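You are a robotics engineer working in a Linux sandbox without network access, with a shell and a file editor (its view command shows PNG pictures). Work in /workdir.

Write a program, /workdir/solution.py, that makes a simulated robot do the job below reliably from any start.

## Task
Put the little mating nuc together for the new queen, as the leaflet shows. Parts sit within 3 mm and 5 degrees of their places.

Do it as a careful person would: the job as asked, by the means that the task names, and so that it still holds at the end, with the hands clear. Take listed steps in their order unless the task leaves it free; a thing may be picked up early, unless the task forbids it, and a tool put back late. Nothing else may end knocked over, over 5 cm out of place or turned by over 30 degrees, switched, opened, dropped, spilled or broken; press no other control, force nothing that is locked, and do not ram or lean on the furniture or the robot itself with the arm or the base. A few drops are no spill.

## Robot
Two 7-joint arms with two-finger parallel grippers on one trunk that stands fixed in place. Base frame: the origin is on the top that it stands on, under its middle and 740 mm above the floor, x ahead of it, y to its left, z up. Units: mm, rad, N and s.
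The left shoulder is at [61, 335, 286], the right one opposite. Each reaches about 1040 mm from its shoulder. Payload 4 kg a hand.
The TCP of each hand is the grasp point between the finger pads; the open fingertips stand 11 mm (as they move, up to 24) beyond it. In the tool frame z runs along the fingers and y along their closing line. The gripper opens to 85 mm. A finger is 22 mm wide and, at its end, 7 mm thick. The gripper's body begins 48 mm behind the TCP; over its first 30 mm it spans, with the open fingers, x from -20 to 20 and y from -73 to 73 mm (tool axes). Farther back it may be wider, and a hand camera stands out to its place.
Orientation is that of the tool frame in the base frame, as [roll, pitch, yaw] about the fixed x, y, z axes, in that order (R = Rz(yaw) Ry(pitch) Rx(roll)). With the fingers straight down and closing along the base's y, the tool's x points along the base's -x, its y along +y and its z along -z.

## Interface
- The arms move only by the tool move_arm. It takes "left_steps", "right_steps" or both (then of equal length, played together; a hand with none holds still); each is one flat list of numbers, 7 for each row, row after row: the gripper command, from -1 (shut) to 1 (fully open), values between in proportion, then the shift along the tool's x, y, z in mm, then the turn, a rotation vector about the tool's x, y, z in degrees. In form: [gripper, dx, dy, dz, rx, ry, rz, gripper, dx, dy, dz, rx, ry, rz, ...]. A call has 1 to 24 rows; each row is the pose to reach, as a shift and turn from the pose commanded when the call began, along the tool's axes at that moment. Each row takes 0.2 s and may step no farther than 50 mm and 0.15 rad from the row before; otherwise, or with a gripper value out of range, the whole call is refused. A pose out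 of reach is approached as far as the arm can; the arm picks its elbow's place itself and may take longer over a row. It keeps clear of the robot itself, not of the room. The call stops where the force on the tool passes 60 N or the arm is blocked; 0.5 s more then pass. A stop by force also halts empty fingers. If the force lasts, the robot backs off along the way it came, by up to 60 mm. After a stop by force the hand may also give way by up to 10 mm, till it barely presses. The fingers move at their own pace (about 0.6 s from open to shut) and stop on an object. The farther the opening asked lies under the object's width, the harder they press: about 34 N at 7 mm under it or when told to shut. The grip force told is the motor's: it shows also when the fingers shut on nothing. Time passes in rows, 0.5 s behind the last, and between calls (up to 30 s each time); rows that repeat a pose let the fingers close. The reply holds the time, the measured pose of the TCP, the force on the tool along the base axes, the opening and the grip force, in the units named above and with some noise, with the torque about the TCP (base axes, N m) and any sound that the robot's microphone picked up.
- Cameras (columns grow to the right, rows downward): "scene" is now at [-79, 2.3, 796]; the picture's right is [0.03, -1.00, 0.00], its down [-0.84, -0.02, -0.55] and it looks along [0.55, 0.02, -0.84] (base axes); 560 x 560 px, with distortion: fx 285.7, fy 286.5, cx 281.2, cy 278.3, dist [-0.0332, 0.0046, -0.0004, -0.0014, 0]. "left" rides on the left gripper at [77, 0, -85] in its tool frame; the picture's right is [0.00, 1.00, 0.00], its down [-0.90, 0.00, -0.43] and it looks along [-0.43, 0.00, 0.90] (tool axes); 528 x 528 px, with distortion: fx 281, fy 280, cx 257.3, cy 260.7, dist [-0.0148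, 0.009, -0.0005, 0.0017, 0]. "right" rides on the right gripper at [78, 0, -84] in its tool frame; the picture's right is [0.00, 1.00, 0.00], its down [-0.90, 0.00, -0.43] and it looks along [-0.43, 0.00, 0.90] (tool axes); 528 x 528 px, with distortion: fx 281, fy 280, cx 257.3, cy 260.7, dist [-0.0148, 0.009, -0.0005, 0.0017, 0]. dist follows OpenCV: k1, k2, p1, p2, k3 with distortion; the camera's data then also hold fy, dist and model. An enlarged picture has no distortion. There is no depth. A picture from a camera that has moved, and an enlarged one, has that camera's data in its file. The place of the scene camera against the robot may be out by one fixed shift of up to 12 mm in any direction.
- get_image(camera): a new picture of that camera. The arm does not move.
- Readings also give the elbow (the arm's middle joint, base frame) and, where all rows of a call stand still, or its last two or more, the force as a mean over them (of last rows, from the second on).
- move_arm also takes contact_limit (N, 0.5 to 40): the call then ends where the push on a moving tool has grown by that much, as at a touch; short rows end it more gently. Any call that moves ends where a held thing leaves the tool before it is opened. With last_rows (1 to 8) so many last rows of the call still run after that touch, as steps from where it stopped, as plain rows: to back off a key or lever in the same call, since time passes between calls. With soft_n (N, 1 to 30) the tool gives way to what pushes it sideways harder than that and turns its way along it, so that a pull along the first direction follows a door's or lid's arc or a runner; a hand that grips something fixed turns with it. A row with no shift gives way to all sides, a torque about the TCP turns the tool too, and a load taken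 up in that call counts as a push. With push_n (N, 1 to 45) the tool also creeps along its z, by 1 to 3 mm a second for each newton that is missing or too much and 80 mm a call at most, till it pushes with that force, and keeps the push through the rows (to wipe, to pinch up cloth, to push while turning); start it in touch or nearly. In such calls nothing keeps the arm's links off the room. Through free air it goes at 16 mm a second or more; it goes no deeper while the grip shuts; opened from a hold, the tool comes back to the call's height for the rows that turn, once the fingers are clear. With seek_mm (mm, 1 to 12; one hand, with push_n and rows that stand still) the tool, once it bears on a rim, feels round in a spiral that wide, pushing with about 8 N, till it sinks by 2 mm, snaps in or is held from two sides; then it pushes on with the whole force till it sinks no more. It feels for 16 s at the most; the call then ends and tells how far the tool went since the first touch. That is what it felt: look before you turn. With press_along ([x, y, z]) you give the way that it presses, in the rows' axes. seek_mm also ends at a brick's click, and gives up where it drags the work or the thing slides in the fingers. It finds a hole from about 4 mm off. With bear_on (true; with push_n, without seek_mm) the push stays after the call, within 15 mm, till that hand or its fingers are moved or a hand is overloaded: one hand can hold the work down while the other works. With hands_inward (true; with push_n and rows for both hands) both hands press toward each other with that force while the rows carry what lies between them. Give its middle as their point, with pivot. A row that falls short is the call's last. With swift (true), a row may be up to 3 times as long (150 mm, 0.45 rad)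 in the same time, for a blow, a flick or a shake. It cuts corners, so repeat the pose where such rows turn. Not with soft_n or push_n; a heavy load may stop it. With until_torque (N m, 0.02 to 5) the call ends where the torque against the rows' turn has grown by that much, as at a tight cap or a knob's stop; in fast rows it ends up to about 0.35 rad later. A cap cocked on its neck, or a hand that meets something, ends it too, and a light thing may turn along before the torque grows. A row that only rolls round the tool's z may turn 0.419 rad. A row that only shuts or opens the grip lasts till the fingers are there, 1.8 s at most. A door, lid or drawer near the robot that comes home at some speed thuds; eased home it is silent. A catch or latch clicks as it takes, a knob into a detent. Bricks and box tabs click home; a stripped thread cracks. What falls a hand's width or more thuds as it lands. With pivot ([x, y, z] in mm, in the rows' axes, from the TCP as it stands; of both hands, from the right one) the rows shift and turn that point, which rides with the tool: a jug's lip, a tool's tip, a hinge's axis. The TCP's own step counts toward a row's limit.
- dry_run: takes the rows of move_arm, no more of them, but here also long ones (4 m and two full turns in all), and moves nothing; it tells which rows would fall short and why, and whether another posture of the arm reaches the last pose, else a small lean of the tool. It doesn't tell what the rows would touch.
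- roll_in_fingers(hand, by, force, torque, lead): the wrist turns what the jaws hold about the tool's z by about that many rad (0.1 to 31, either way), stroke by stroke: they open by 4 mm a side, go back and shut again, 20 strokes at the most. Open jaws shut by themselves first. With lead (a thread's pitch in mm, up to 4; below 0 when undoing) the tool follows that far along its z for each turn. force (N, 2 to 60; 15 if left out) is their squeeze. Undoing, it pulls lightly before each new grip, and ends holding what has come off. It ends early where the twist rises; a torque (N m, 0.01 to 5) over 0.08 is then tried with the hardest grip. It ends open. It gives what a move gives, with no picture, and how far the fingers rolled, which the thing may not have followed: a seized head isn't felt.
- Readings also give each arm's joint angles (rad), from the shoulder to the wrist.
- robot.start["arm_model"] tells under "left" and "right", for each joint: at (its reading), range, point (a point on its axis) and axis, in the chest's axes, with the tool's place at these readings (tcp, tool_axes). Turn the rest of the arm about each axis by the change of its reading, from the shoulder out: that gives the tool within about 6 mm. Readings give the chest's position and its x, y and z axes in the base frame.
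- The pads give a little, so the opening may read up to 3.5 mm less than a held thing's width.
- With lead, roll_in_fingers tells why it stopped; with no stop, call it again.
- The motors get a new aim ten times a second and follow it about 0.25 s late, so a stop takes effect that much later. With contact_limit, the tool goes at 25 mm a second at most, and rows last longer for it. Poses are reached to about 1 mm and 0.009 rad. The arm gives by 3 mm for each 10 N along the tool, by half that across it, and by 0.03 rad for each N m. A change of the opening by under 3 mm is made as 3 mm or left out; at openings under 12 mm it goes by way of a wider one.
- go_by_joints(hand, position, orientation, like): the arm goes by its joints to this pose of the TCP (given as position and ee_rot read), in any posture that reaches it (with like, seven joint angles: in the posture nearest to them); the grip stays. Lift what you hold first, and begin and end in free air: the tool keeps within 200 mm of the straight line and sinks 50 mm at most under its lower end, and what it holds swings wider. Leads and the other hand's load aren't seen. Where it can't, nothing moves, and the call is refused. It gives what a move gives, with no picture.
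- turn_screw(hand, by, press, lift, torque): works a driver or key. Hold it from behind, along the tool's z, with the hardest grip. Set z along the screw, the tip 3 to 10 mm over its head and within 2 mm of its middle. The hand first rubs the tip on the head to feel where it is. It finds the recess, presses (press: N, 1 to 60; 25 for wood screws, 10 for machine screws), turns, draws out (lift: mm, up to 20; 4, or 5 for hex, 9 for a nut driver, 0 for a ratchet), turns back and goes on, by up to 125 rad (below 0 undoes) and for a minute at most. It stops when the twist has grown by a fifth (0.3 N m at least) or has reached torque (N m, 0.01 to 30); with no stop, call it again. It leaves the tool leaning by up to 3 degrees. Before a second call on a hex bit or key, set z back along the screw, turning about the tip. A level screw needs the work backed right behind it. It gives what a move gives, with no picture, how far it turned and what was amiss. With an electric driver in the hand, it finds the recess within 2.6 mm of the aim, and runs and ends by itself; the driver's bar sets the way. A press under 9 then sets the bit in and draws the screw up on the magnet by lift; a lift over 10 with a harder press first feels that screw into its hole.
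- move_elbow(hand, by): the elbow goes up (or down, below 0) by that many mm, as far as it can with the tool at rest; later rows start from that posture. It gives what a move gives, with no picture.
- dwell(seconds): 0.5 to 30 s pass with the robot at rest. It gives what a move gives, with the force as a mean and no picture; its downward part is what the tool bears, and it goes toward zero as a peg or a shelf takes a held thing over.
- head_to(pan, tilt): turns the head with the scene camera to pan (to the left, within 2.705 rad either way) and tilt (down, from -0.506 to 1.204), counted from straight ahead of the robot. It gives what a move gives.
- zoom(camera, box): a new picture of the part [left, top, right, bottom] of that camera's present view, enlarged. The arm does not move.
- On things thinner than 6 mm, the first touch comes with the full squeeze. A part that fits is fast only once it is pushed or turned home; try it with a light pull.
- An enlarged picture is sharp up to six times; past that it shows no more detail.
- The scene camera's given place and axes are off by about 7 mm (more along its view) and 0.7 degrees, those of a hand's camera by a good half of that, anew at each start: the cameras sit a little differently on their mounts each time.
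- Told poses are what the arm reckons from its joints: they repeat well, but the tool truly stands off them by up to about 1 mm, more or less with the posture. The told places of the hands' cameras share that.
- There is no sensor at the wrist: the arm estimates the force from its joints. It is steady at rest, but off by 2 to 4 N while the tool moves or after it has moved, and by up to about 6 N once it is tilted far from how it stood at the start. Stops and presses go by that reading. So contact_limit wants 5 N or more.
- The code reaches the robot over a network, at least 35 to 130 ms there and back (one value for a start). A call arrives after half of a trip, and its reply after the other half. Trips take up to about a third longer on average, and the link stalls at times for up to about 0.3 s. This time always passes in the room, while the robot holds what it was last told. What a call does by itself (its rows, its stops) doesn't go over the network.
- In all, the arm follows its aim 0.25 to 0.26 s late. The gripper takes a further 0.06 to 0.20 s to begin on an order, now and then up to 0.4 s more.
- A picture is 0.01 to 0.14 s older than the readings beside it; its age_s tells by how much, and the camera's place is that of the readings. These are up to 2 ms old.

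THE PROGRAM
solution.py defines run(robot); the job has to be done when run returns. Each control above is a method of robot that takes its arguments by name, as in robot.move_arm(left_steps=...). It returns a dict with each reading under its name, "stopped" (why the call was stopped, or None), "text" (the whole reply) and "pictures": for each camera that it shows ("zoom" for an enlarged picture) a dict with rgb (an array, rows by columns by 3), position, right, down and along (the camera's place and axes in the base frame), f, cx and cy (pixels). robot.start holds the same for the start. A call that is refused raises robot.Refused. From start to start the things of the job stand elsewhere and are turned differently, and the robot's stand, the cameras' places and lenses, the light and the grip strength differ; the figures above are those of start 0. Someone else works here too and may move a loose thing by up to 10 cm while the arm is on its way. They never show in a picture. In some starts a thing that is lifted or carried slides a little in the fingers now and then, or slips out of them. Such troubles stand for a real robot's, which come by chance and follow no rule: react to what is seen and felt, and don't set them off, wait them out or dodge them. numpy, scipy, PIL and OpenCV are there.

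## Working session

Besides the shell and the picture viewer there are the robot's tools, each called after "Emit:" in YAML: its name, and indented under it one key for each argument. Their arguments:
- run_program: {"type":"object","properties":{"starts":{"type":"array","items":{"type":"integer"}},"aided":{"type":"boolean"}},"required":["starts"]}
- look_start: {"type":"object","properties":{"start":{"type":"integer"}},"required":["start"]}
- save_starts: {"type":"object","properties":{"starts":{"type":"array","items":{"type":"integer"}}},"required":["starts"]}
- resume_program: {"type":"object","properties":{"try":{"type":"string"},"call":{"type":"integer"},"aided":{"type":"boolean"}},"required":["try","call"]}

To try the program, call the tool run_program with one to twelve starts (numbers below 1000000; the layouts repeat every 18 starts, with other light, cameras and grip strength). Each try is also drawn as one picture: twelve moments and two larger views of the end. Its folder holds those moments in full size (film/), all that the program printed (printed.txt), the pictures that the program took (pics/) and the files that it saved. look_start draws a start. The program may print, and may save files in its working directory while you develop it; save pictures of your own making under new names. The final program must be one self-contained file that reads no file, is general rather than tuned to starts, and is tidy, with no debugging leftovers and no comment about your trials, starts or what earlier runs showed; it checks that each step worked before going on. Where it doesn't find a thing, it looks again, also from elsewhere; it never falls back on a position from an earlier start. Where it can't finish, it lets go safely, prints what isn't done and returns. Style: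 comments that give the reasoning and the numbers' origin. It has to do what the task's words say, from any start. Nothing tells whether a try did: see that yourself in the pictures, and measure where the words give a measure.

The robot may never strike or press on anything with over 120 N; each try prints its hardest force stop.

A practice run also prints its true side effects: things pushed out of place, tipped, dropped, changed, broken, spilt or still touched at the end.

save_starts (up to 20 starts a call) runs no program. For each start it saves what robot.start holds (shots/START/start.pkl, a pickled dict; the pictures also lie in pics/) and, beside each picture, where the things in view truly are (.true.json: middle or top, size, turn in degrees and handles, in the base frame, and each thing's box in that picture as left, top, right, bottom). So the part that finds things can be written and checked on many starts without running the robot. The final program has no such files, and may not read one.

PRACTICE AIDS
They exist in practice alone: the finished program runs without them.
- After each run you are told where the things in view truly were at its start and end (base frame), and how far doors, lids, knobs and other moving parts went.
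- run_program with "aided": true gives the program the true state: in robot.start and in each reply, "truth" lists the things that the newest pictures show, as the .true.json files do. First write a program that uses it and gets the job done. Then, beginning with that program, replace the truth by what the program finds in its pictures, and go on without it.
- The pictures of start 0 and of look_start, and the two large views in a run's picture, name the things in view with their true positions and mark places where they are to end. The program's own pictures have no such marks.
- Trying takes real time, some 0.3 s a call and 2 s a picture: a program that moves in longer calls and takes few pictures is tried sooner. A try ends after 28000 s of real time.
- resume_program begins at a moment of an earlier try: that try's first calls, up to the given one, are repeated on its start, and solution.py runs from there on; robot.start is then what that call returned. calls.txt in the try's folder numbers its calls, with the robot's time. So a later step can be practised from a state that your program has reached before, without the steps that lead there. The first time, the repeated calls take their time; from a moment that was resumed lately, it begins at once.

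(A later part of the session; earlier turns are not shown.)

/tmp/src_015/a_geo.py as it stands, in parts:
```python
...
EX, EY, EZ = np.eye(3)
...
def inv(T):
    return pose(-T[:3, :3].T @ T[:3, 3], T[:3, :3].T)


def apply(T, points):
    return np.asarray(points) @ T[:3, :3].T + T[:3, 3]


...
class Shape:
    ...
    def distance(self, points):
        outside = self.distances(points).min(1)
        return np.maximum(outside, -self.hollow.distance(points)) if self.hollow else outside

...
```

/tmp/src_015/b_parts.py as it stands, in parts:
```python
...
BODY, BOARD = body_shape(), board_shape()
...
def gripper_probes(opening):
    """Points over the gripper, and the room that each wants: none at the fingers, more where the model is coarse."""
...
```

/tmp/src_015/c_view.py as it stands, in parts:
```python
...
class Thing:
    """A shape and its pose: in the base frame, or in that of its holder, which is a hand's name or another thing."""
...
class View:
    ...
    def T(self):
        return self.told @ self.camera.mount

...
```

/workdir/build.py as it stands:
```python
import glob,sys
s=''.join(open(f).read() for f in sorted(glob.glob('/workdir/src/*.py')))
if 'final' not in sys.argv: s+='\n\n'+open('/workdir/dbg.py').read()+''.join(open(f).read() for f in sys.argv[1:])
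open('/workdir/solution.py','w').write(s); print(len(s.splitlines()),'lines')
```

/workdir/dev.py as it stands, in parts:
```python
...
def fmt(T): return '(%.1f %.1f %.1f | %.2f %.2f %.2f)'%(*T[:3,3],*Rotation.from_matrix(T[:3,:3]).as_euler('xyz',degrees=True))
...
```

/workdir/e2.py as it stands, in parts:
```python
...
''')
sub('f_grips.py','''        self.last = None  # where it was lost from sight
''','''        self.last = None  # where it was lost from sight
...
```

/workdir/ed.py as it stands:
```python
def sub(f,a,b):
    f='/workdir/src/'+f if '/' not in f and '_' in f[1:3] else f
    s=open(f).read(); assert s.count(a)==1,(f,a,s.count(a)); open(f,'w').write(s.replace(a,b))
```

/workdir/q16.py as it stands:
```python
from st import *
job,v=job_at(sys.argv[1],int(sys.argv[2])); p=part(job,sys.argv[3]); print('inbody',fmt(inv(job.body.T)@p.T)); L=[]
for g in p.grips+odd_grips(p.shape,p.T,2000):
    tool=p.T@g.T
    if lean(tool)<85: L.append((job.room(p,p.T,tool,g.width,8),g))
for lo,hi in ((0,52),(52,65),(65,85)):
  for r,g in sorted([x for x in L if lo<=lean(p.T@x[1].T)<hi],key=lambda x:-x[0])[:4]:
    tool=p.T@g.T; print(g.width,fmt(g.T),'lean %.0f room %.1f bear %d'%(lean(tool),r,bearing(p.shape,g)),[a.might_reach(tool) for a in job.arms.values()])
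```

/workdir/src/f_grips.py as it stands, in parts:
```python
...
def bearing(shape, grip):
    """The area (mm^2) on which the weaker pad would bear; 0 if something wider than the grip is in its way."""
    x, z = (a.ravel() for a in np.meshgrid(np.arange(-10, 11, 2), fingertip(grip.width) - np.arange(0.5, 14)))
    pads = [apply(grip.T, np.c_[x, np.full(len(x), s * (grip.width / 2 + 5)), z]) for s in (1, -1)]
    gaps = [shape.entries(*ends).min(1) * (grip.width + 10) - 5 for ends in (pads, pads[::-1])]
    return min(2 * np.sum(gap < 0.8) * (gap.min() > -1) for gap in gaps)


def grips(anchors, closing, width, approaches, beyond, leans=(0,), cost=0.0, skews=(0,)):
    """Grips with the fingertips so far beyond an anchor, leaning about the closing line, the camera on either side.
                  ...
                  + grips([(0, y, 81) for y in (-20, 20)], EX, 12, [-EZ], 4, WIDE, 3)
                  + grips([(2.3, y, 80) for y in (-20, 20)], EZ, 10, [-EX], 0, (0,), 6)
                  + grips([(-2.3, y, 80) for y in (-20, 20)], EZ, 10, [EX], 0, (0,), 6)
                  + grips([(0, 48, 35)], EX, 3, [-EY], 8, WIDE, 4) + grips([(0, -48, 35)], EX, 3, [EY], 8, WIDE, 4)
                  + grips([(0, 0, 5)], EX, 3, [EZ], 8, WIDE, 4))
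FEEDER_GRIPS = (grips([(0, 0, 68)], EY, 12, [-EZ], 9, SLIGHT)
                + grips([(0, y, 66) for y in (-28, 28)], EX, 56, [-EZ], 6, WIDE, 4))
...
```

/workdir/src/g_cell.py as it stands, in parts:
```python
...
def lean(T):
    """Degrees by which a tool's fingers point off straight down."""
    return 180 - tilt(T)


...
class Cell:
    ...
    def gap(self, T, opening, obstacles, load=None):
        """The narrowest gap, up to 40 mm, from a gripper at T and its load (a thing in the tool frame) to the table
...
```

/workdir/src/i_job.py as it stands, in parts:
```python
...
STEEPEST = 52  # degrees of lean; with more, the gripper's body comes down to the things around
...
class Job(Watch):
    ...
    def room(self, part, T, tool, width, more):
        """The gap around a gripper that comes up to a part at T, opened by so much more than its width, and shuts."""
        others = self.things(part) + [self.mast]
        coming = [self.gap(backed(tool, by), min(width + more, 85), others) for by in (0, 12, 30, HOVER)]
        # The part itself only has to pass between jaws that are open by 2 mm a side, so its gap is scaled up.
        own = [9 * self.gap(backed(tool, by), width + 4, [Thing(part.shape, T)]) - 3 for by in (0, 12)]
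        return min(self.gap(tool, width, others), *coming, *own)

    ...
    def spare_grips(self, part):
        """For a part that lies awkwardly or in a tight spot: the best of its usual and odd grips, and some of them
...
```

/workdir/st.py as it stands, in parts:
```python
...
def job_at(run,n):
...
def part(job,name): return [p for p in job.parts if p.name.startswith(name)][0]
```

```bash
cd /workdir && export OMP_NUM_THREADS=1 OPENBLAS_NUM_THREADS=1; python build.py; python ov.py 019_start66 13 14 019_start72 13 14 019_start75 13 14 && cp m.png m1.png; python lg.py 019_start71 2-4 60
```

```text
2338 lines

queen excluder v15r v16r v17r v18r v19l v20l v21s
 best queen excluder spot 0.64 0.64 0.61 0.58 0.58 0.22 0.12 (539.5 -379.7 25.5|0.5 -85.5 -90.4) v22r v23r
 best queen excluder inspect 0.53 0.53 0.42 0.12 0.03 (539.5 -379.9 25.7|-1.3 -85.7 -88.6)
 best queen excluder inspect 0.53 0.52 0.42 0.42 (539.5 -379.9 25.7|-1.3 -85.7 -88.7)
 best queen excluder inspect 0.53 0.52 0.42 0.42 (539.5 -379.9 25.7|-1.3 -85.7 -88.7)
== no plan 0.1s
== no plan 6.3s
== plan comb frame right w 12 28 cost 0.0 (0.0 0.0 94.5|180.0 0.0 -90.0) lean 0 0.2s
#65 t170 r travel<reach_for<make_room n=23 err [-0. -1.4 0.2] 0.24 F [-2.4 -0.8 3.1] o28.4  v24r 0.67 d7.0 (541.4 -288.1 10.7|-1.3 1.3 90.0) inbody (248.4 209.6 2.1|-1.3 1.4 -166.5)
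#67 t171 r close_on<make_room n=2 err [-0.4 0.7 -0.8] 0.11 F [-2.5 -0.5 3.8] o28.4 
#68 t173 r feel_to<make_room n=5 err [0.4 0.1 0.3] 0.11 F [-1.3 -0.8 3.8] o28.4 
#69 t174 r jaws<make_room n=1 err [-0.2 0. 0.1] 0.11 F [-1.4 -0.8 3.7] o12.1 
#70 t175 r feel_to<make_room n=3 err [ 0.1 -0.3 0.4] 0.11 F [-0.8 0.4 0.9] o12.1 
#71 t176 r travel<make_room n=1 err [ 0.1 -0.1 -12. ] 0.11 F [-0.4 -1.7 1.7] o0.0 STOP exc
!!!! Trouble('the comb frame has left the fingers')

queen excluder v25r v26r
 best queen excluder inspect 0.52 0.39 0.37 0.32 0.08 (539.5 -380.5 25.8|1.3 -85.8 -91.2)
 best queen excluder inspect 0.52 0.51 0.39 0.37 (539.5 -380.5 25.8|1.2 -85.8 -91.1)
 best queen excluder inspect 0.52 0.51 0.39 0.37 (539.5 -380.5 25.8|1.2 -85.8 -91.1)
== plan queen excluder right w 10 26 cost 6.0 (26.8 -20.0 80.0|-90.0 0.0 90.0) lean 4 0.4s
#76 t186 r travel<reach_for n=12 err [-0.2 -0.4 -0. ] 0.22 F [-0.7 -1.9 0.9] o26.4  v27r 0.57 d0.3 (539.4 -380.4 25.6|1.1 -85.7 -91.1) inbody (338.6 229.1 17.2|1.0 -85.8 12.5)
#78 t187 r close_on n=2 err [2. 3.4 7.3] 0.44 F [-2.1 3.8 12.6] o31.9 
#79 t188 r feel_to n=5 err [ 1.8 2.3 25.3] 0.76 F [ 0. -0.6 1.9] o34.1 STOP 2
#80 t189 r close_on n=2 err [ 0.3 -0.8 0.8] 0.29 F [-0.8 -1.3 3.2] o33.7 
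!!!! Trouble('the right hand got no proper grip on the queen excluder')

queen excluder v28r v29r
 best queen excluder inspect 0.29 0.10 0.08 0.03 0.01 (539.5 -381.6 25.4|0.6 -85.2 -90.5)
 best queen excluder inspect 0.29 0.29 0.24 0.24 (539.5 -381.6 25.4|-0.5 85.3 89.6)
 best queen excluder inspect 0.29 0.29 0.24 0.24 (539.5 -381.6 25.4|0.5 -85.3 -90.4)
== plan queen excluder right w 10 26 cost 6.0 (26.8 20.0 80.0|90.0 0.0 -90.0) lean 5 0.3s
#85 t199 r travel<reach_for n=13 err [-0.4 0. 0.4] 0.63 F [-0.7 0. 1.8] o25.5  v30r 0.56 d0.5 (539.8 -381.6 25.5|0.2 -85.1 -90.1) inbody (339.7 229.8 17.1|-0.0 -85.2 13.5)
#87 t200 r close_on n=2 err [1.6 3.4 7.1] 0.43 F [-1.4 5.2 14.3] o31.2 
#88 t202 r feel_to n=5 err [ 1.9 0.7 20.8] 0.90 F [-0.8 -1.2 1.6] o36.1 STOP 3
#89 t202 r close_on n=2 err [-0.2 -0.5 1. ] 0.28 F [-1.1 0. 2.4] o36.1 
!!!! Trouble('the right hand got no proper grip on the queen excluder')
```

View /workdir/m.png

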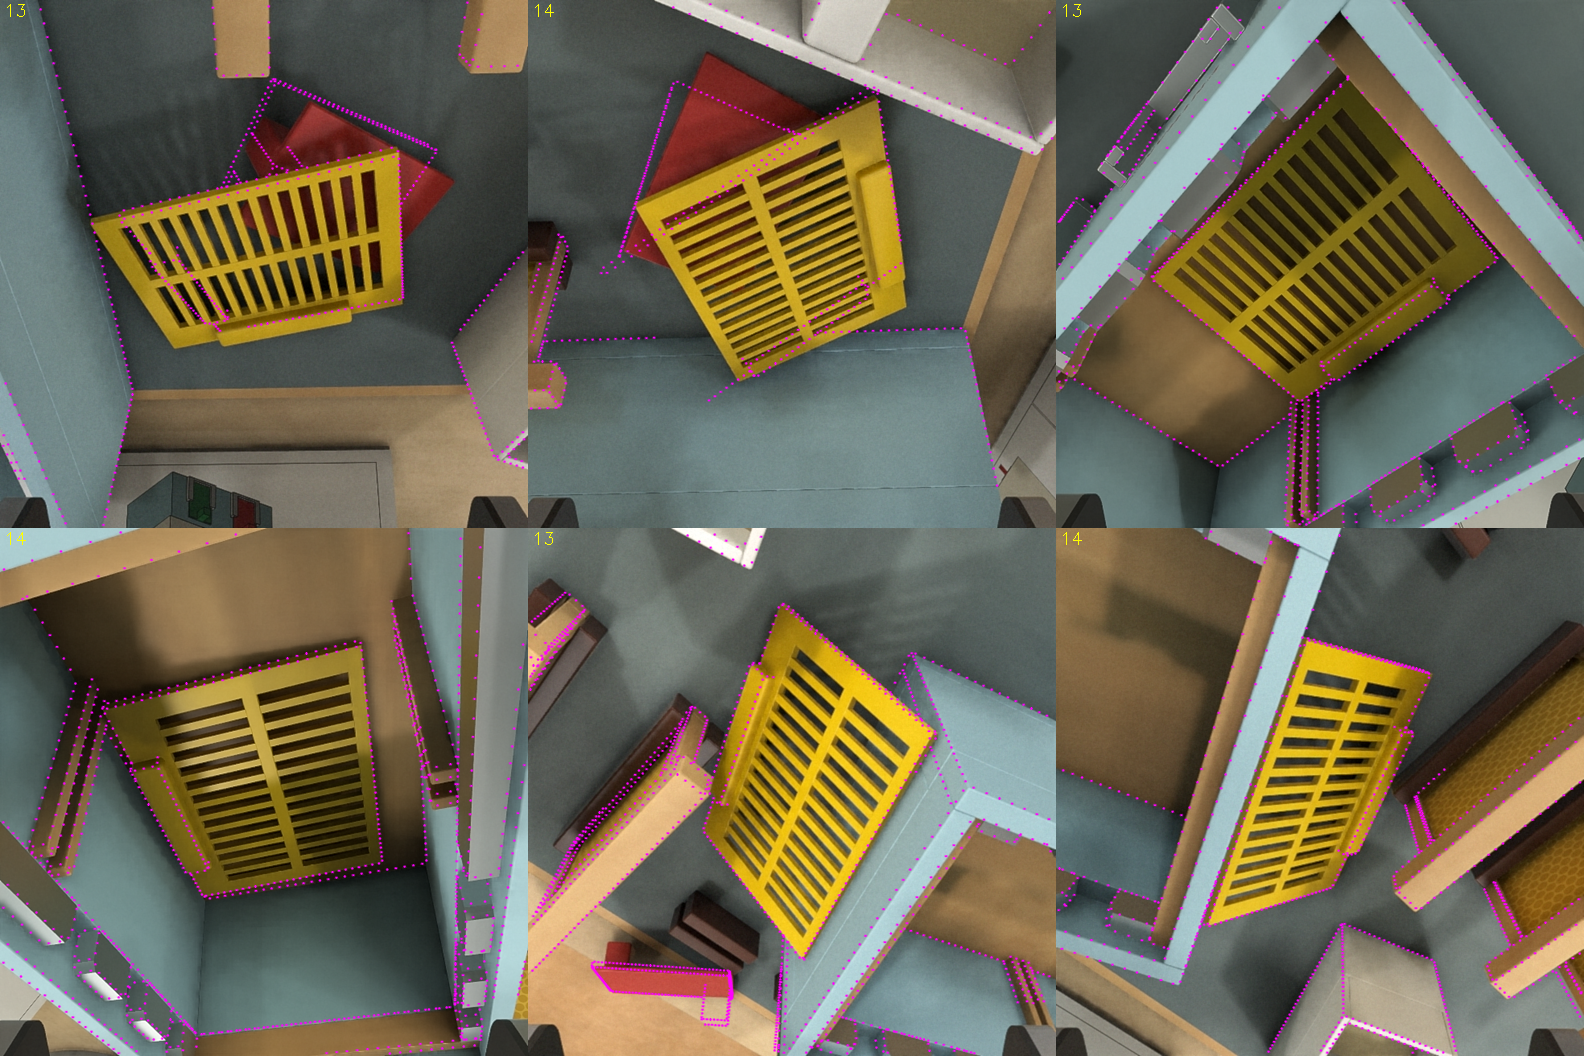

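```bash
cd /workdir && cat src/d_find.py; grep -n "class Thing" -A22 src/c_view.py
```

```text
# ---------------------------------------------------------------- searching pictures for a shape

def painted(view, things):
    """What these things and the robot put into every second pixel of a picture: distances and colour numbers."""
    rays = view.rays(np.stack(np.meshgrid(*(np.arange(0, n, 2) for n in view.size)), -1)).astype(np.float32)
    depth, colour = np.full(rays.shape[:2], np.inf, np.float32), np.full(rays.shape[:2], -1)
    for thing in [t for t in things if not t.shape.clear] + view.grippers():
        T = thing.place(view.tools)
        eye = apply(inv(T), view.T[:3, 3])
        for solid in thing.shape.solids:
            pixels = view.project(apply(T, solid.corners))[0] / 2
            (x0, y0), (x1, y1) = np.clip([pixels.min(0), pixels.max(0) + 2], 0, 9999).astype(int)
            rate = rays[y0:y1, x0:x1] @ (T[:3, :3] @ solid.normals.T).astype(np.float32) + 1e-9
            cross = (solid.offsets - solid.normals @ eye).astype(np.float32) / rate
            enter = np.where(rate < 0, cross, 0).max(-1)
            hit = (enter < np.where(rate > 0, cross, np.inf).min(-1)) & (enter < depth[y0:y1, x0:x1])
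            depth[y0:y1, x0:x1][hit] = enter[hit]
            colour[y0:y1, x0:x1][hit] = COLOUR_NUMBER.get(solid.colour, -1)
    for *centre, radius in () if view.balls is None else view.balls:
        way = centre - view.T[:3, 3]
        depth[rays @ way > np.sqrt(max(way @ way - radius ** 2, 0))] = 0
    return rays, depth, colour


class Clues:
    """How much each pixel of a picture speaks for or against a shape's colours, given the things already known."""

    def __init__(self, view, shape, known):
        self.view, self.shape = view, shape
        self.rays, self.depth, colour = painted(view, known)
        tints = view.tints()[::2, ::2]
        explained = np.where(colour == COLOUR_NUMBER["paper"], 1, likeness(tints, colour) * (colour >= 0))
        explained = cv2.dilate(explained.astype(np.float32), np.ones((2, 2)))
        self.colours, self.layer = np.unique(shape.spots[1], return_inverse=True)
        like = np.stack([likeness(tints, c) for c in self.colours])
        self.gain, self.loss = like * (1 - 0.9 * explained) * (self.depth > 100), 0.5 * (1 - like)
        self.any_gain = self.gain.max(0)

    def cells(self, pixels):
        x, y = np.moveaxis(np.clip(pixels / 2 + 0.5, 0, np.array(self.depth.shape[::-1]) - 1).astype(int), -1, 0)
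        return y, x

    def scores(self, R, p):
        """For many poses at once: the share of the shape's picture with the right colour, less that with a wrong one.
        Where the colour goes on beyond the outline, it belongs to something larger and counts less."""
        view, (points, _, shares) = self.view, self.shape.spots
        eye = view.T[:3, 3]
        way = np.einsum("nij,ni->nj", R, eye - p) - self.shape.middle
        world = points @ R.transpose(0, 2, 1) + p[:, None]
        pixels = view.project(world)[0]
        y, x = self.cells(pixels)
        open_ = view.contains(pixels) & (np.linalg.norm(world - eye, axis=2) < self.depth[y, x] + 8)
        weight = shares[np.argmax(way @ DIRECTIONS.T, 1)] * open_
        rim = view.project(self.shape.hull @ R.transpose(0, 2, 1) + p[:, None])[0]
        rim = rim[np.arange(len(p))[:, None], np.argmax(rim @ COMPASS.T, 1)]
        around = np.concatenate([rim, (rim + np.roll(rim, 1, 1)) / 2], 1)
        margin = 2 + 6 * view.f / np.linalg.norm(way, axis=1)  # 6 mm, and 2 pixels for the blur
        around += unit(around - around.mean(1, keepdims=True)) * margin[:, None, None]
        beyond = self.any_gain[self.cells(around)].mean(1)
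        return (np.sum(weight * self.gain[self.layer, y, x], 1) * (1 - beyond)
                - np.sum(weight * self.loss[self.layer, y, x], 1))

    def guesses(self, R, heights):
        """Places for the shape in these turns and at these heights that put a spot of it on a pixel of its colour."""
        points, _, shares = self.shape.spots
        spot = RANDOM.choice(len(points), len(R), p=shares.sum(0, float) / shares.sum(dtype=float))
        rays = np.zeros((len(R), 3))
        for layer, gain in enumerate(self.gain):
            chance = (cv2.blur(gain, (2, 2)) ** 3 * (self.rays[..., 2] < -0.25)).ravel().astype(float) + 1e-12
            some = self.layer[spot] == layer
            rays[some] = self.rays.reshape(-1, 3)[RANDOM.choice(len(chance), some.sum(), p=chance / chance.sum())]
        lever, eye = np.einsum("nij,nj->ni", R, points[spot]), self.view.T[:3, 3]
        return eye + rays * ((heights + lever[:, 2] - eye[2]) / np.minimum(rays[:, 2], -0.1))[:, None] - lever


COMPASS = np.array([(np.cos(a), np.sin(a)) for a in np.arange(8) * np.pi / 4])


def search(shape, views, known, stands_on=None, near=None, around=130, wanted=6):
    """The likeliest rough poses of a shape: upright on a top of a given height, or else in any turn.

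    Guesses from the pixels of its colours climb in random steps; a guess that lies flat on the mat stays flat.
    """
    clues = [Clues(view, shape, known) for view in views]

    def lowest(R):
        return (shape.hull @ R.transpose(0, 2, 1))[..., 2].min(1)

    def score(R, p):
        middle = p + R @ shape.middle
        fair = (p[:, 2] + lowest(R) > -3) & (np.abs(middle[:, :2] - (450, 0)) < (550, 800)).all(1)  # within reach
        fair &= (R[:, 2, 2] > 0.2) | (not shape.clear)  # so wide a sheet doesn't land on its back
        if near is not None:
            fair &= np.linalg.norm(middle[:, :2] - near[:2], axis=1) < around + shape.radius
        return np.where(fair, sum(c.scores(R, p) for c in clues), -9)

    def distinct(R, p, scores, count, mm, degrees):
        middles, taken, free = p + R @ shape.middle, [], np.ones(len(p), bool)
        while len(taken) < count and free.any():
            i = np.flatnonzero(free)[scores[free].argmax()]
            taken.append(i)
            free &= ((np.linalg.norm(middles - middles[i], axis=1) > mm)
                     | (np.sum(R * R[i], (1, 2)) < 1 + 2 * np.cos(np.radians(degrees))))
        return np.array(taken)

    count = 4000
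    kind = RANDOM.integers(0, 3 if stands_on is None else 1, count)  # upright, lying, or anyhow
    R = np.where((kind == 1)[:, None, None], shape.rests[RANDOM.integers(0, len(shape.rests), count)], np.eye(3))
    R = Rotation.from_euler("z", RANDOM.uniform(0, 2 * np.pi, (count, 1))).as_matrix() @ R
    flat = kind < 2
    R[~flat] = Rotation.random(np.sum(~flat), RANDOM).as_matrix()
    flat &= (RANDOM.random(count) < 0.7) | (stands_on is not None)
    heights = (MAT if stands_on is None else stands_on) + ~flat * 110 * RANDOM.random(count) ** 3 - lowest(R)
    p = np.vstack([c.guesses(R[k], heights[k]) for c, k in zip(clues, np.array_split(np.arange(count), len(clues)))])
    scores = score(R, p)
    for keep, size in zip((100, 80, 60, 50, 40, 30, 24, 20, 16, 14, 12, 12), np.geomspace(0.3, 0.02, 12)):
        best = distinct(R, p, scores, keep, 0.4 * shape.radius, 35)
        parents = np.repeat(best, 800 // keep)
        R, p, flat = R[parents], p[parents], flat[parents]
        steps = RANDOM.normal(0, size, (len(p), 6)) * RANDOM.uniform(0.2, 1.3, (len(p), 2)).repeat(3, 1)
        steps[flat, 2:5], steps[::800 // keep] = 0, 0
        middles = p + R @ shape.middle + steps[:, :3] * 0.7 * shape.radius
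        R = Rotation.from_rotvec(1.5 * steps[:, 3:]).as_matrix() @ R
        p = middles - R @ shape.middle
        scores = score(R, p)
    poses = [pose(p[i], R[i]) for i in distinct(R, p, scores, wanted, 0.4 * shape.radius, 35)]
    if shape is CROWN:  # its black knob is easier to find than the clear sheet
        poses += [pose(apply(T, KNOB.middle)) @ turn(EZ, degrees) @ pose(-KNOB.middle)
                  for T in search(KNOB, views, known, near=near, around=around + 60, wanted=2)
                  for degrees in range(0, 360, 15)]
    return poses


def balance(view, things=()):
    """Learn a camera's colour cast from the mat: from where it is known to lie, else from the commonest dark grey."""
    rays, _, colour = painted(view, things)
    tints = view.tints()[::2, ::2]
    if things:
        tints = tints[colour == COLOUR_NUMBER["mat"]]
    else:
        ground = view.T[:2, 3] + rays[..., :2] * (view.T[2, 3] / np.maximum(-rays[..., 2:], 0.01))
        tints = tints[(np.abs(ground - (500, 0)) < (250, 400)).all(-1)]
    tints = tints[(np.abs(tints - (0, 0, 4.5)) < (0.15, 0.15, 0.4)).all(1), :2]
    if len(tints) > 200:
        some = tints[::len(tints) // 200]
        close = np.linalg.norm(some[:, None] - some, axis=2) < 0.025
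        view.camera.cast[:2] += some[close[close.sum(1).argmax()]].mean(0)


def search_board(view):
    """The two ways round in which the board's rectangle covers the most grey mat and the least bare wood."""
    best = -np.inf, None
    grid = np.stack([*np.meshgrid(np.arange(-800, 800, 5), np.arange(-600, 600, 5)), np.full((240, 320), MAT)], -1)
    middle = shift(450)
    tints = view.tints(view.project(apply(middle, grid))[0])
    evidence = (likeness(tints, COLOUR_NUMBER["mat"]) - (tints[..., 0] - tints[..., 1] > 0.35)).astype(np.float32)
    for degrees in range(180):
        T = turn(EZ, degrees)
        turned = sample(evidence, (apply(T, grid)[..., :2] - grid[0, 0, :2]) / 5)
        cover = cv2.blur(turned, (846 // 5, 306 // 5), borderType=cv2.BORDER_CONSTANT)
        if cover.max() > best[0]:
            best = cover.max(), middle @ T @ shift(*grid.reshape(-1, 3)[cover.argmax(), :2])
    return [best[1], best[1] @ turn(EZ, 180)]


def gap_between(thing, others):
    """The narrowest gap from a resting thing to the others and the table; below 0 where it would reach into one."""
    points = apply(thing.T, thing.shape.probes)
    gaps = [points[:, 2].min()]
    for other in others:
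        if other is not thing and other.holder is not thing and not other.held:
            T = other.place()
            gaps.append(other.shape.distance(apply(inv(T), points)).min())
            gaps.append(thing.shape.distance(apply(inv(thing.T) @ T, other.shape.probes)).min())
    return min(gaps)


def standing(T, give=1.0):
    """A prior for fit: the thing stands level at this pose's height, give or take so many mm."""
    return shift(*T[:3, 3]) @ turn(EZ, heading(T)), [50, 50, give, 0.003, 0.003, 0.5]


def best_of(thing, poses, views, others, reaches=(8, 4, 2, 1.2), within=0.8, prior=None):
    """Fit the thing from each of these poses and leave it at the best; the results as (score, pose), best first."""
    results = []
    for thing.T in poses:
        fit(views, [thing], others, reaches, prior and {thing: prior(thing.T)})
        score = agreement(views, thing, others, within)
        if prior is None:  # a resting thing neither floats nor sinks into another
            score /= 1 + (gap_between(thing, others) / (5 * within)) ** 4
        results.append((score, thing.T))
    results.sort(key=lambda result: -result[0])
    thing.T = results[0][1]
    return results


3:class Thing:
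4-    """A shape and its pose: in the base frame, or in that of its holder, which is a hand's name or another thing."""
5-
6-    def __init__(self, shape, T=None, holder=None, slack=0):
7-        self.shape, self.T, self.holder = shape, T, holder
8-        self.slack = slack  # extra room to keep from it, where its pose is known only roughly
9-
10-    @property
11-    def held(self):
12-        return isinstance(self.holder, str)
13-
14-    def frame(self, tools=None):
15-        return tools[self.holder] if self.held else np.eye(4) if self.holder is None else self.holder.T
16-
17-    def place(self, tools=None):
18-        return self.frame(tools) @ self.T
19-
20-
21-class Camera:
22-    """What is learnt about a camera: how it sits on its mount against what is told, and how it shows the mat."""
23-
24-    def __init__(self, name):
25-        self.name, self.mount, self.cast = name, np.eye(4), np.array([-0.08, -0.04, 0], np.float32)
```

```bash
cd /workdir && export OMP_NUM_THREADS=1 OPENBLAS_NUM_THREADS=1; cat > /tmp/e1.py <<'EOF'
from ed import sub
sub('f_grips.py','''                  + grips([(2.3, y, 80) for y in (-20, 20)], EZ, 10, [-EX], 0, (0,), 6)
                  + grips([(-2.3, y, 80) for y in (-20, 20)], EZ, 10, [EX], 0, (0,), 6)
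''','''                  + grips([(2.3, y, 80) for y in (-20, 20)], EZ, 10, [-EX], 0, (0,), 6)
                  + grips([(-2.3, y, 80) for y in (-20, 20)], EZ, 10, [EX], 0, (0,), 6)
                  + grips([(2.3, 0, z) for z in (80, 72, 68)], EY, 60, [-EX], 0, (0,), 7)
                  + grips([(-2.3, 0, z) for z in (80, 72, 68)], EY, 60, [EX], 0, (0,), 7)
''')
EOF
PYTHONPATH=/workdir python /tmp/e1.py; python build.py; for r in 72 75 71; do echo $r; python q16.py 019_start$r 14 queen; done; cat p7.py; cat q12.py
```

```text
2340 lines
72
inbody (-31.0 -36.0 14.1 | 1.04 -86.86 -92.97)
10.0 (27.2 -6.8 82.7 | -96.43 -0.00 95.27) lean 6 room -3.9 bear 56 [np.True_, np.True_]
10 (26.8 20.0 80.0 | -90.00 0.00 90.00) lean 3 room -3.9 bear 80 [np.True_, np.True_]
10.0 (26.8 21.5 80.1 | -90.33 -0.00 91.26) lean 3 room -4.0 bear 78 [np.True_, np.True_]
60 (21.3 0.0 72.0 | 0.00 -90.00 0.00) lean 3 room -4.0 bear 32 [np.True_, np.True_]
75
inbody (-108.6 12.5 71.8 | 179.70 -37.35 -179.10)
3.0 (-1.0 62.4 21.0 | -2.53 33.71 -90.00) lean 51 room -3.3 bear 154 [np.True_, np.False_]
3.0 (-2.7 -44.9 -16.1 | -7.90 -2.20 -90.00) lean 45 room -3.4 bear 160 [np.True_, np.True_]
3.0 (-0.4 50.4 11.4 | -1.12 37.32 -90.00) lean 52 room -3.4 bear 308 [np.True_, np.False_]
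3.0 (-0.6 43.6 14.7 | -1.36 -1.24 -90.00) lean 39 room -3.5 bear 280 [np.True_, np.True_]
3.0 (0.8 -57.8 -5.2 | 2.74 -58.83 -90.00) lean 64 room -3.5 bear 214 [np.True_, np.False_]
3.0 (-1.1 47.3 -4.1 | -2.56 37.60 -90.00) lean 53 room -3.8 bear 300 [np.True_, np.False_]
3.0 (-1.0 56.7 -1.7 | -2.70 36.69 -90.00) lean 52 room -4.3 bear 266 [np.True_, np.False_]
3.0 (0.4 -50.8 3.3 | -1.17 46.35 90.00) lean 56 room -4.3 bear 308 [np.True_, np.True_]
3.0 (0.7 -48.3 2.9 | 1.55 -60.56 -90.00) lean 66 room -7.3 bear 304 [np.True_, np.False_]
3.0 (-0.8 -57.8 -5.2 | 2.74 58.83 90.00) lean 68 room -8.3 bear 214 [np.True_, np.False_]
3.0 (-0.7 -48.3 2.9 | 1.55 60.56 90.00) lean 68 room -10.9 bear 304 [np.True_, np.False_]
3.0 (0.9 -48.8 10.3 | 2.11 -63.84 -90.00) lean 68 room -14.9 bear 308 [np.True_, np.False_]
71
inbody (337.8 229.2 17.3 | -0.78 -85.84 14.29)
60 (21.3 0.0 68.0 | 0.00 -90.00 0.00) lean 4 room 2.6 bear 16 [np.False_, np.True_]
60 (21.3 0.0 68.0 | 180.00 90.00 0.00) lean 4 room 2.6 bear 16 [np.False_, np.True_]
60 (21.3 0.0 72.0 | 0.00 -90.00 0.00) lean 4 room -1.3 bear 32 [np.False_, np.True_]
60 (21.3 0.0 72.0 | 180.00 90.00 0.00) lean 4 room -1.3 bear 32 [np.False_, np.True_]
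# continue a real run's state in the offline sim: p7.py RUN VIEW FIRSTSTEP LASTSTEP
import sys
src=open('/workdir/sim.py').read().split("if __name__")[0].replace('from dev import *','')
exec(open('/workdir/dev.py').read()); exec(open('/workdir/st.py').read().replace('from dev import *','')); exec(src)
RUN,n,a,b=sys.argv[1],*map(int,sys.argv[2:5])
d='/tmp/sim'+RUN[-2:]+sys.argv[2]; os.makedirs(d,exist_ok=True); os.chdir(d); exec(open('/workdir/dbg.py').read())
job,v=job_at(RUN,n); s=Sim(int(RUN.split('start')[1])%18); job.robot=s; s.th=[]
for t in job.things():
    th=Thing(t.shape,t.T if t.held else t.place(),t.holder if t.held else None); th.name=getattr(t,'name','board'); s.th.append(th)
    if t.held: s.hold[t.holder]=th
for h,arm in job.arms.items():
    s.A[h].T,s.A[h].q,s.A[h].opening=arm.T,arm.q,arm.opening; s.mount[h]=arm.camera.mount; arm.camera.cast=Camera(h).cast
s.mount['scene']=job.scene.mount; job.scene.cast=Camera('s').cast; job.body.sure=True
for p in job.parts: p.sure=p.T is not None and tilt(p.T)<5
t0=time.time()
for step in job.steps[a:b]:
    if job.work_through([p for p in step if p.holder is not job.body]): break
job.clear_away(); s.report(); print('cpu %.0f'%(time.time()-t0),d)
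from st import *
job,v=job_at('011_start47',104); p=[p for p in job.parts if p.shape is FRAME and p.holder is None][0]; print(fmt(inv(job.body.T)@p.T))
t=time.time(); arm,tool,way=job.plan_push(p); print(arm.name,fmt(inv(p.T)@tool),way@job.body.T[:3,:3],time.time()-t)<sys>:0: UserWarning: Gimbal lock detected. Setting third angle to zero since it is not possible to uniquely determine all angles.
<sys>:0: UserWarning: Gimbal lock detected. Setting third angle to zero since it is not possible to uniquely determine all angles.
```

```bash
cd /workdir && export OMP_NUM_THREADS=1 OPENBLAS_NUM_THREADS=1; cat > q17.py <<'EOF'
from st import *
import warnings; warnings.filterwarnings('ignore')
job,v=job_at(sys.argv[1],int(sys.argv[2])); p=part(job,sys.argv[3]); print('inbody',fmt(inv(job.body.T)@p.T))
for k in range(3):
    t=time.time(); L=[(job.room(p,p.T,p.T@g.T,g.width,8),g) for g in job.spare_grips(p) if lean(p.T@g.T)<STEEPEST]
    for r,g in sorted(L,key=lambda x:-x[0])[:2]: print(k,g.width,fmt(g.T),'lean %.0f room %.1f bear %d'%(lean(p.T@g.T),r,bearing(p.shape,g)),'%.1fs'%(time.time()-t))
EOF
for r in 72 75; do python q17.py 019_start$r 14 queen; done
```

```text
inbody (-31.0 -36.0 14.1 | 1.04 -86.86 -92.97)
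0 60 (21.8 0.2 75.8 | 0.66 -87.79 0.00) lean 5 room -3.2 bear 30 12.8s
0 10 (28.7 -15.7 79.2 | 87.87 0.00 -95.35) lean 8 room -3.5 bear 32 12.8s
1 60 (21.3 0.2 77.8 | 0.88 -86.11 0.00) lean 7 room -3.3 bear 32 12.2s
1 10.0 (28.7 -14.5 79.0 | -87.85 0.13 89.26) lean 5 room -3.5 bear 44 12.2s
2 60 (21.4 0.3 74.5 | 1.25 -87.96 0.00) lean 5 room -2.5 bear 30 8.6s
2 10.0 (28.0 18.7 79.8 | 88.67 0.31 -88.32) lean 5 room -3.5 bear 50 8.6s
inbody (-108.6 12.5 71.8 | 179.70 -37.35 -179.10)
0 3.0 (-0.7 10.7 -2.9 | 2.24 1.19 89.96) lean 40 room -3.4 bear 308 33.7s
0 3 (-0.5 4.0 -13.5 | -1.40 -17.94 -90.00) lean 42 room -3.4 bear 224 33.7s
1 3.0 (1.5 69.0 24.0 | 3.29 28.64 -89.72) lean 43 room 3.7 bear 34 34.3s
1 3.0 (1.2 60.2 22.0 | 2.70 23.36 -90.00) lean 41 room -2.6 bear 148 34.3s
2 3.0 (-0.1 -4.7 3.3 | -0.18 -1.32 -90.01) lean 38 room -3.4 bear 308 36.0s
2 3.0 (1.0 -5.0 -0.1 | -2.66 1.19 90.00) lean 35 room -3.4 bear 308 36.0s
```

```bash
cd /workdir && export OMP_NUM_THREADS=1 OPENBLAS_NUM_THREADS=1; cat > q18.py <<'EOF'
from st import *
import warnings; warnings.filterwarnings('ignore')
job,v=job_at('019_start72',14); p=part(job,'queen')
for z in (74,76,78):
  for ln in (3,6,9,12):
    for g in grips([(2.3,0,z)],EY,60,[-EX],-11*np.sin(np.radians(ln))+0.3,(ln,-ln),7):
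        tool=p.T@g.T; r=job.room(p,p.T,tool,60,8)
        if r>-3: print(z,ln,fmt(g.T),'room %.1f'%r,'bear',bearing(p.shape,g),'own %.1f'%job.gap(tool,64,[Thing(p.shape,p.T)]),'body %.1f'%job.gap(tool,68,[job.body]))
EOF
python q18.py
```

```text
(no output)
```

```bash
cd /workdir && export OMP_NUM_THREADS=1 OPENBLAS_NUM_THREADS=1; cat > q18.py <<'EOF'
from st import *
import warnings; warnings.filterwarnings('ignore')
job,v=job_at('019_start72',14); p=part(job,'queen')
for z in (68,71,74,77):
  for ln in (0,5,10):
    for g in grips([(2.3,0,z)],EY,60,[-EX],-11*np.sin(np.radians(ln))+0.3,(ln,-ln) if ln else (0,),7)[::2]:
        tool=p.T@g.T; r=job.room(p,p.T,tool,60,8)
        pts,room=gripper_probes(68); d=BODY.distance(apply(inv(job.body.T)@tool,pts))-room; i=d.argmin()
        print(z,ln,fmt(inv(job.body.T)@tool),'room %.1f'%r,'bear',bearing(p.shape,g),'own %.1f'%job.gap(tool,64,[Thing(p.shape,p.T)]),'body %.1f'%d[i],pts[i].round(),apply(inv(job.body.T)@tool,pts[i]).round())
EOF
python q18.py
```

```text
68 0 (-28.8 30.7 38.8 | 179.94 -3.14 88.08) room -4.2 bear 16 own 1.5 body -4.2 [-20. -68. -51.] [-97.  10.  89.]
68 5 (-28.8 29.0 39.6 | 179.94 -8.14 88.08) room -4.0 bear 8 own 1.5 body -4.0 [-20. -68. -59.] [-98.   3.  95.]
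68 5 (-28.7 32.4 39.8 | 179.94 1.86 88.07) room -4.0 bear 16 own 1.5 body -4.0 [-20. -68. -51.] [-97.  16.  92.]
68 10 (-28.9 27.1 40.2 | 179.94 -13.14 88.09) room -4.0 bear 2 own 1.5 body -3.9 [-20. -67. -43.] [-97.   0.  78.]
68 10 (-28.7 34.2 40.6 | 179.94 6.86 88.07) room -4.5 bear 16 own 1.5 body -4.4 [ 20.  48. -43.] [20. 58. 81.]
71 0 (-28.7 33.7 39.0 | 179.94 -3.14 88.08) room -4.1 bear 24 own 1.5 body -4.1 [-20. -68. -51.] [-97.  13.  89.]
71 5 (-28.7 32.0 39.8 | 179.94 -8.14 88.08) room -4.1 bear 14 own 1.5 body -4.1 [-20. -68. -59.] [-98.   6.  96.]
71 5 (-28.6 35.4 40.0 | 179.94 1.86 88.07) room -4.5 bear 30 own 1.5 body -3.9 [-20. -68. -51.] [-97.  19.  92.]
71 10 (-28.8 30.1 40.4 | 179.94 -13.14 88.09) room -3.9 bear 4 own 1.5 body -3.9 [-20. -68. -59.] [-98.  -1.  94.]
71 10 (-28.6 37.2 40.8 | 179.94 6.86 88.07) room -4.5 bear 28 own 1.5 body -4.5 [ 20. -49. -49.] [-77.  65.  87.]
74 0 (-28.6 36.7 39.2 | 179.94 -3.14 88.08) room -4.0 bear 40 own 1.5 body -4.0 [-20. -68. -51.] [-97.  16.  89.]
74 5 (-28.6 35.0 40.0 | 179.94 -8.14 88.08) room -4.2 bear 26 own 1.5 body -4.2 [-20. -68. -59.] [-98.   9.  96.]
74 5 (-28.5 38.4 40.1 | 179.94 1.86 88.07) room -4.4 bear 36 own 1.5 body -4.3 [ 20.  68. -51.] [40. 58. 91.]
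74 10 (-28.7 33.0 40.6 | 179.94 -13.14 88.09) room -4.0 bear 10 own 1.5 body -4.0 [-20. -68. -59.] [-98.   2.  94.]
74 10 (-28.5 40.2 41.0 | 179.94 6.86 88.07) room -4.5 bear 32 own 1.5 body -4.5 [ 20.  60. -54.] [32. 64. 92.]
77 0 (-28.5 39.7 39.3 | 179.94 -3.14 88.08) room -4.4 bear 32 own 1.5 body -3.9 [-20. -68. -51.] [-97.  19.  89.]
77 5 (-28.5 37.9 40.1 | 179.94 -8.14 88.08) room -4.1 bear 28 own 1.5 body -4.1 [-20. -68. -59.] [-98.  12.  96.]
77 5 (-28.4 41.4 40.3 | 179.94 1.86 88.07) room -4.5 bear 32 own 1.7 body -4.4 [ 20. -33. -61.] [-60.  64. 101.]
77 10 (-28.6 36.0 40.7 | 179.94 -13.14 88.09) room -4.1 bear 14 own 1.5 body -4.1 [-20. -68. -59.] [-98.   5.  94.]
77 10 (-28.4 43.2 41.1 | 179.94 6.86 88.07) room -4.5 bear 24 own 1.9 body -4.4 [ 13. -67. -50.] [-95.  65.  89.]
```

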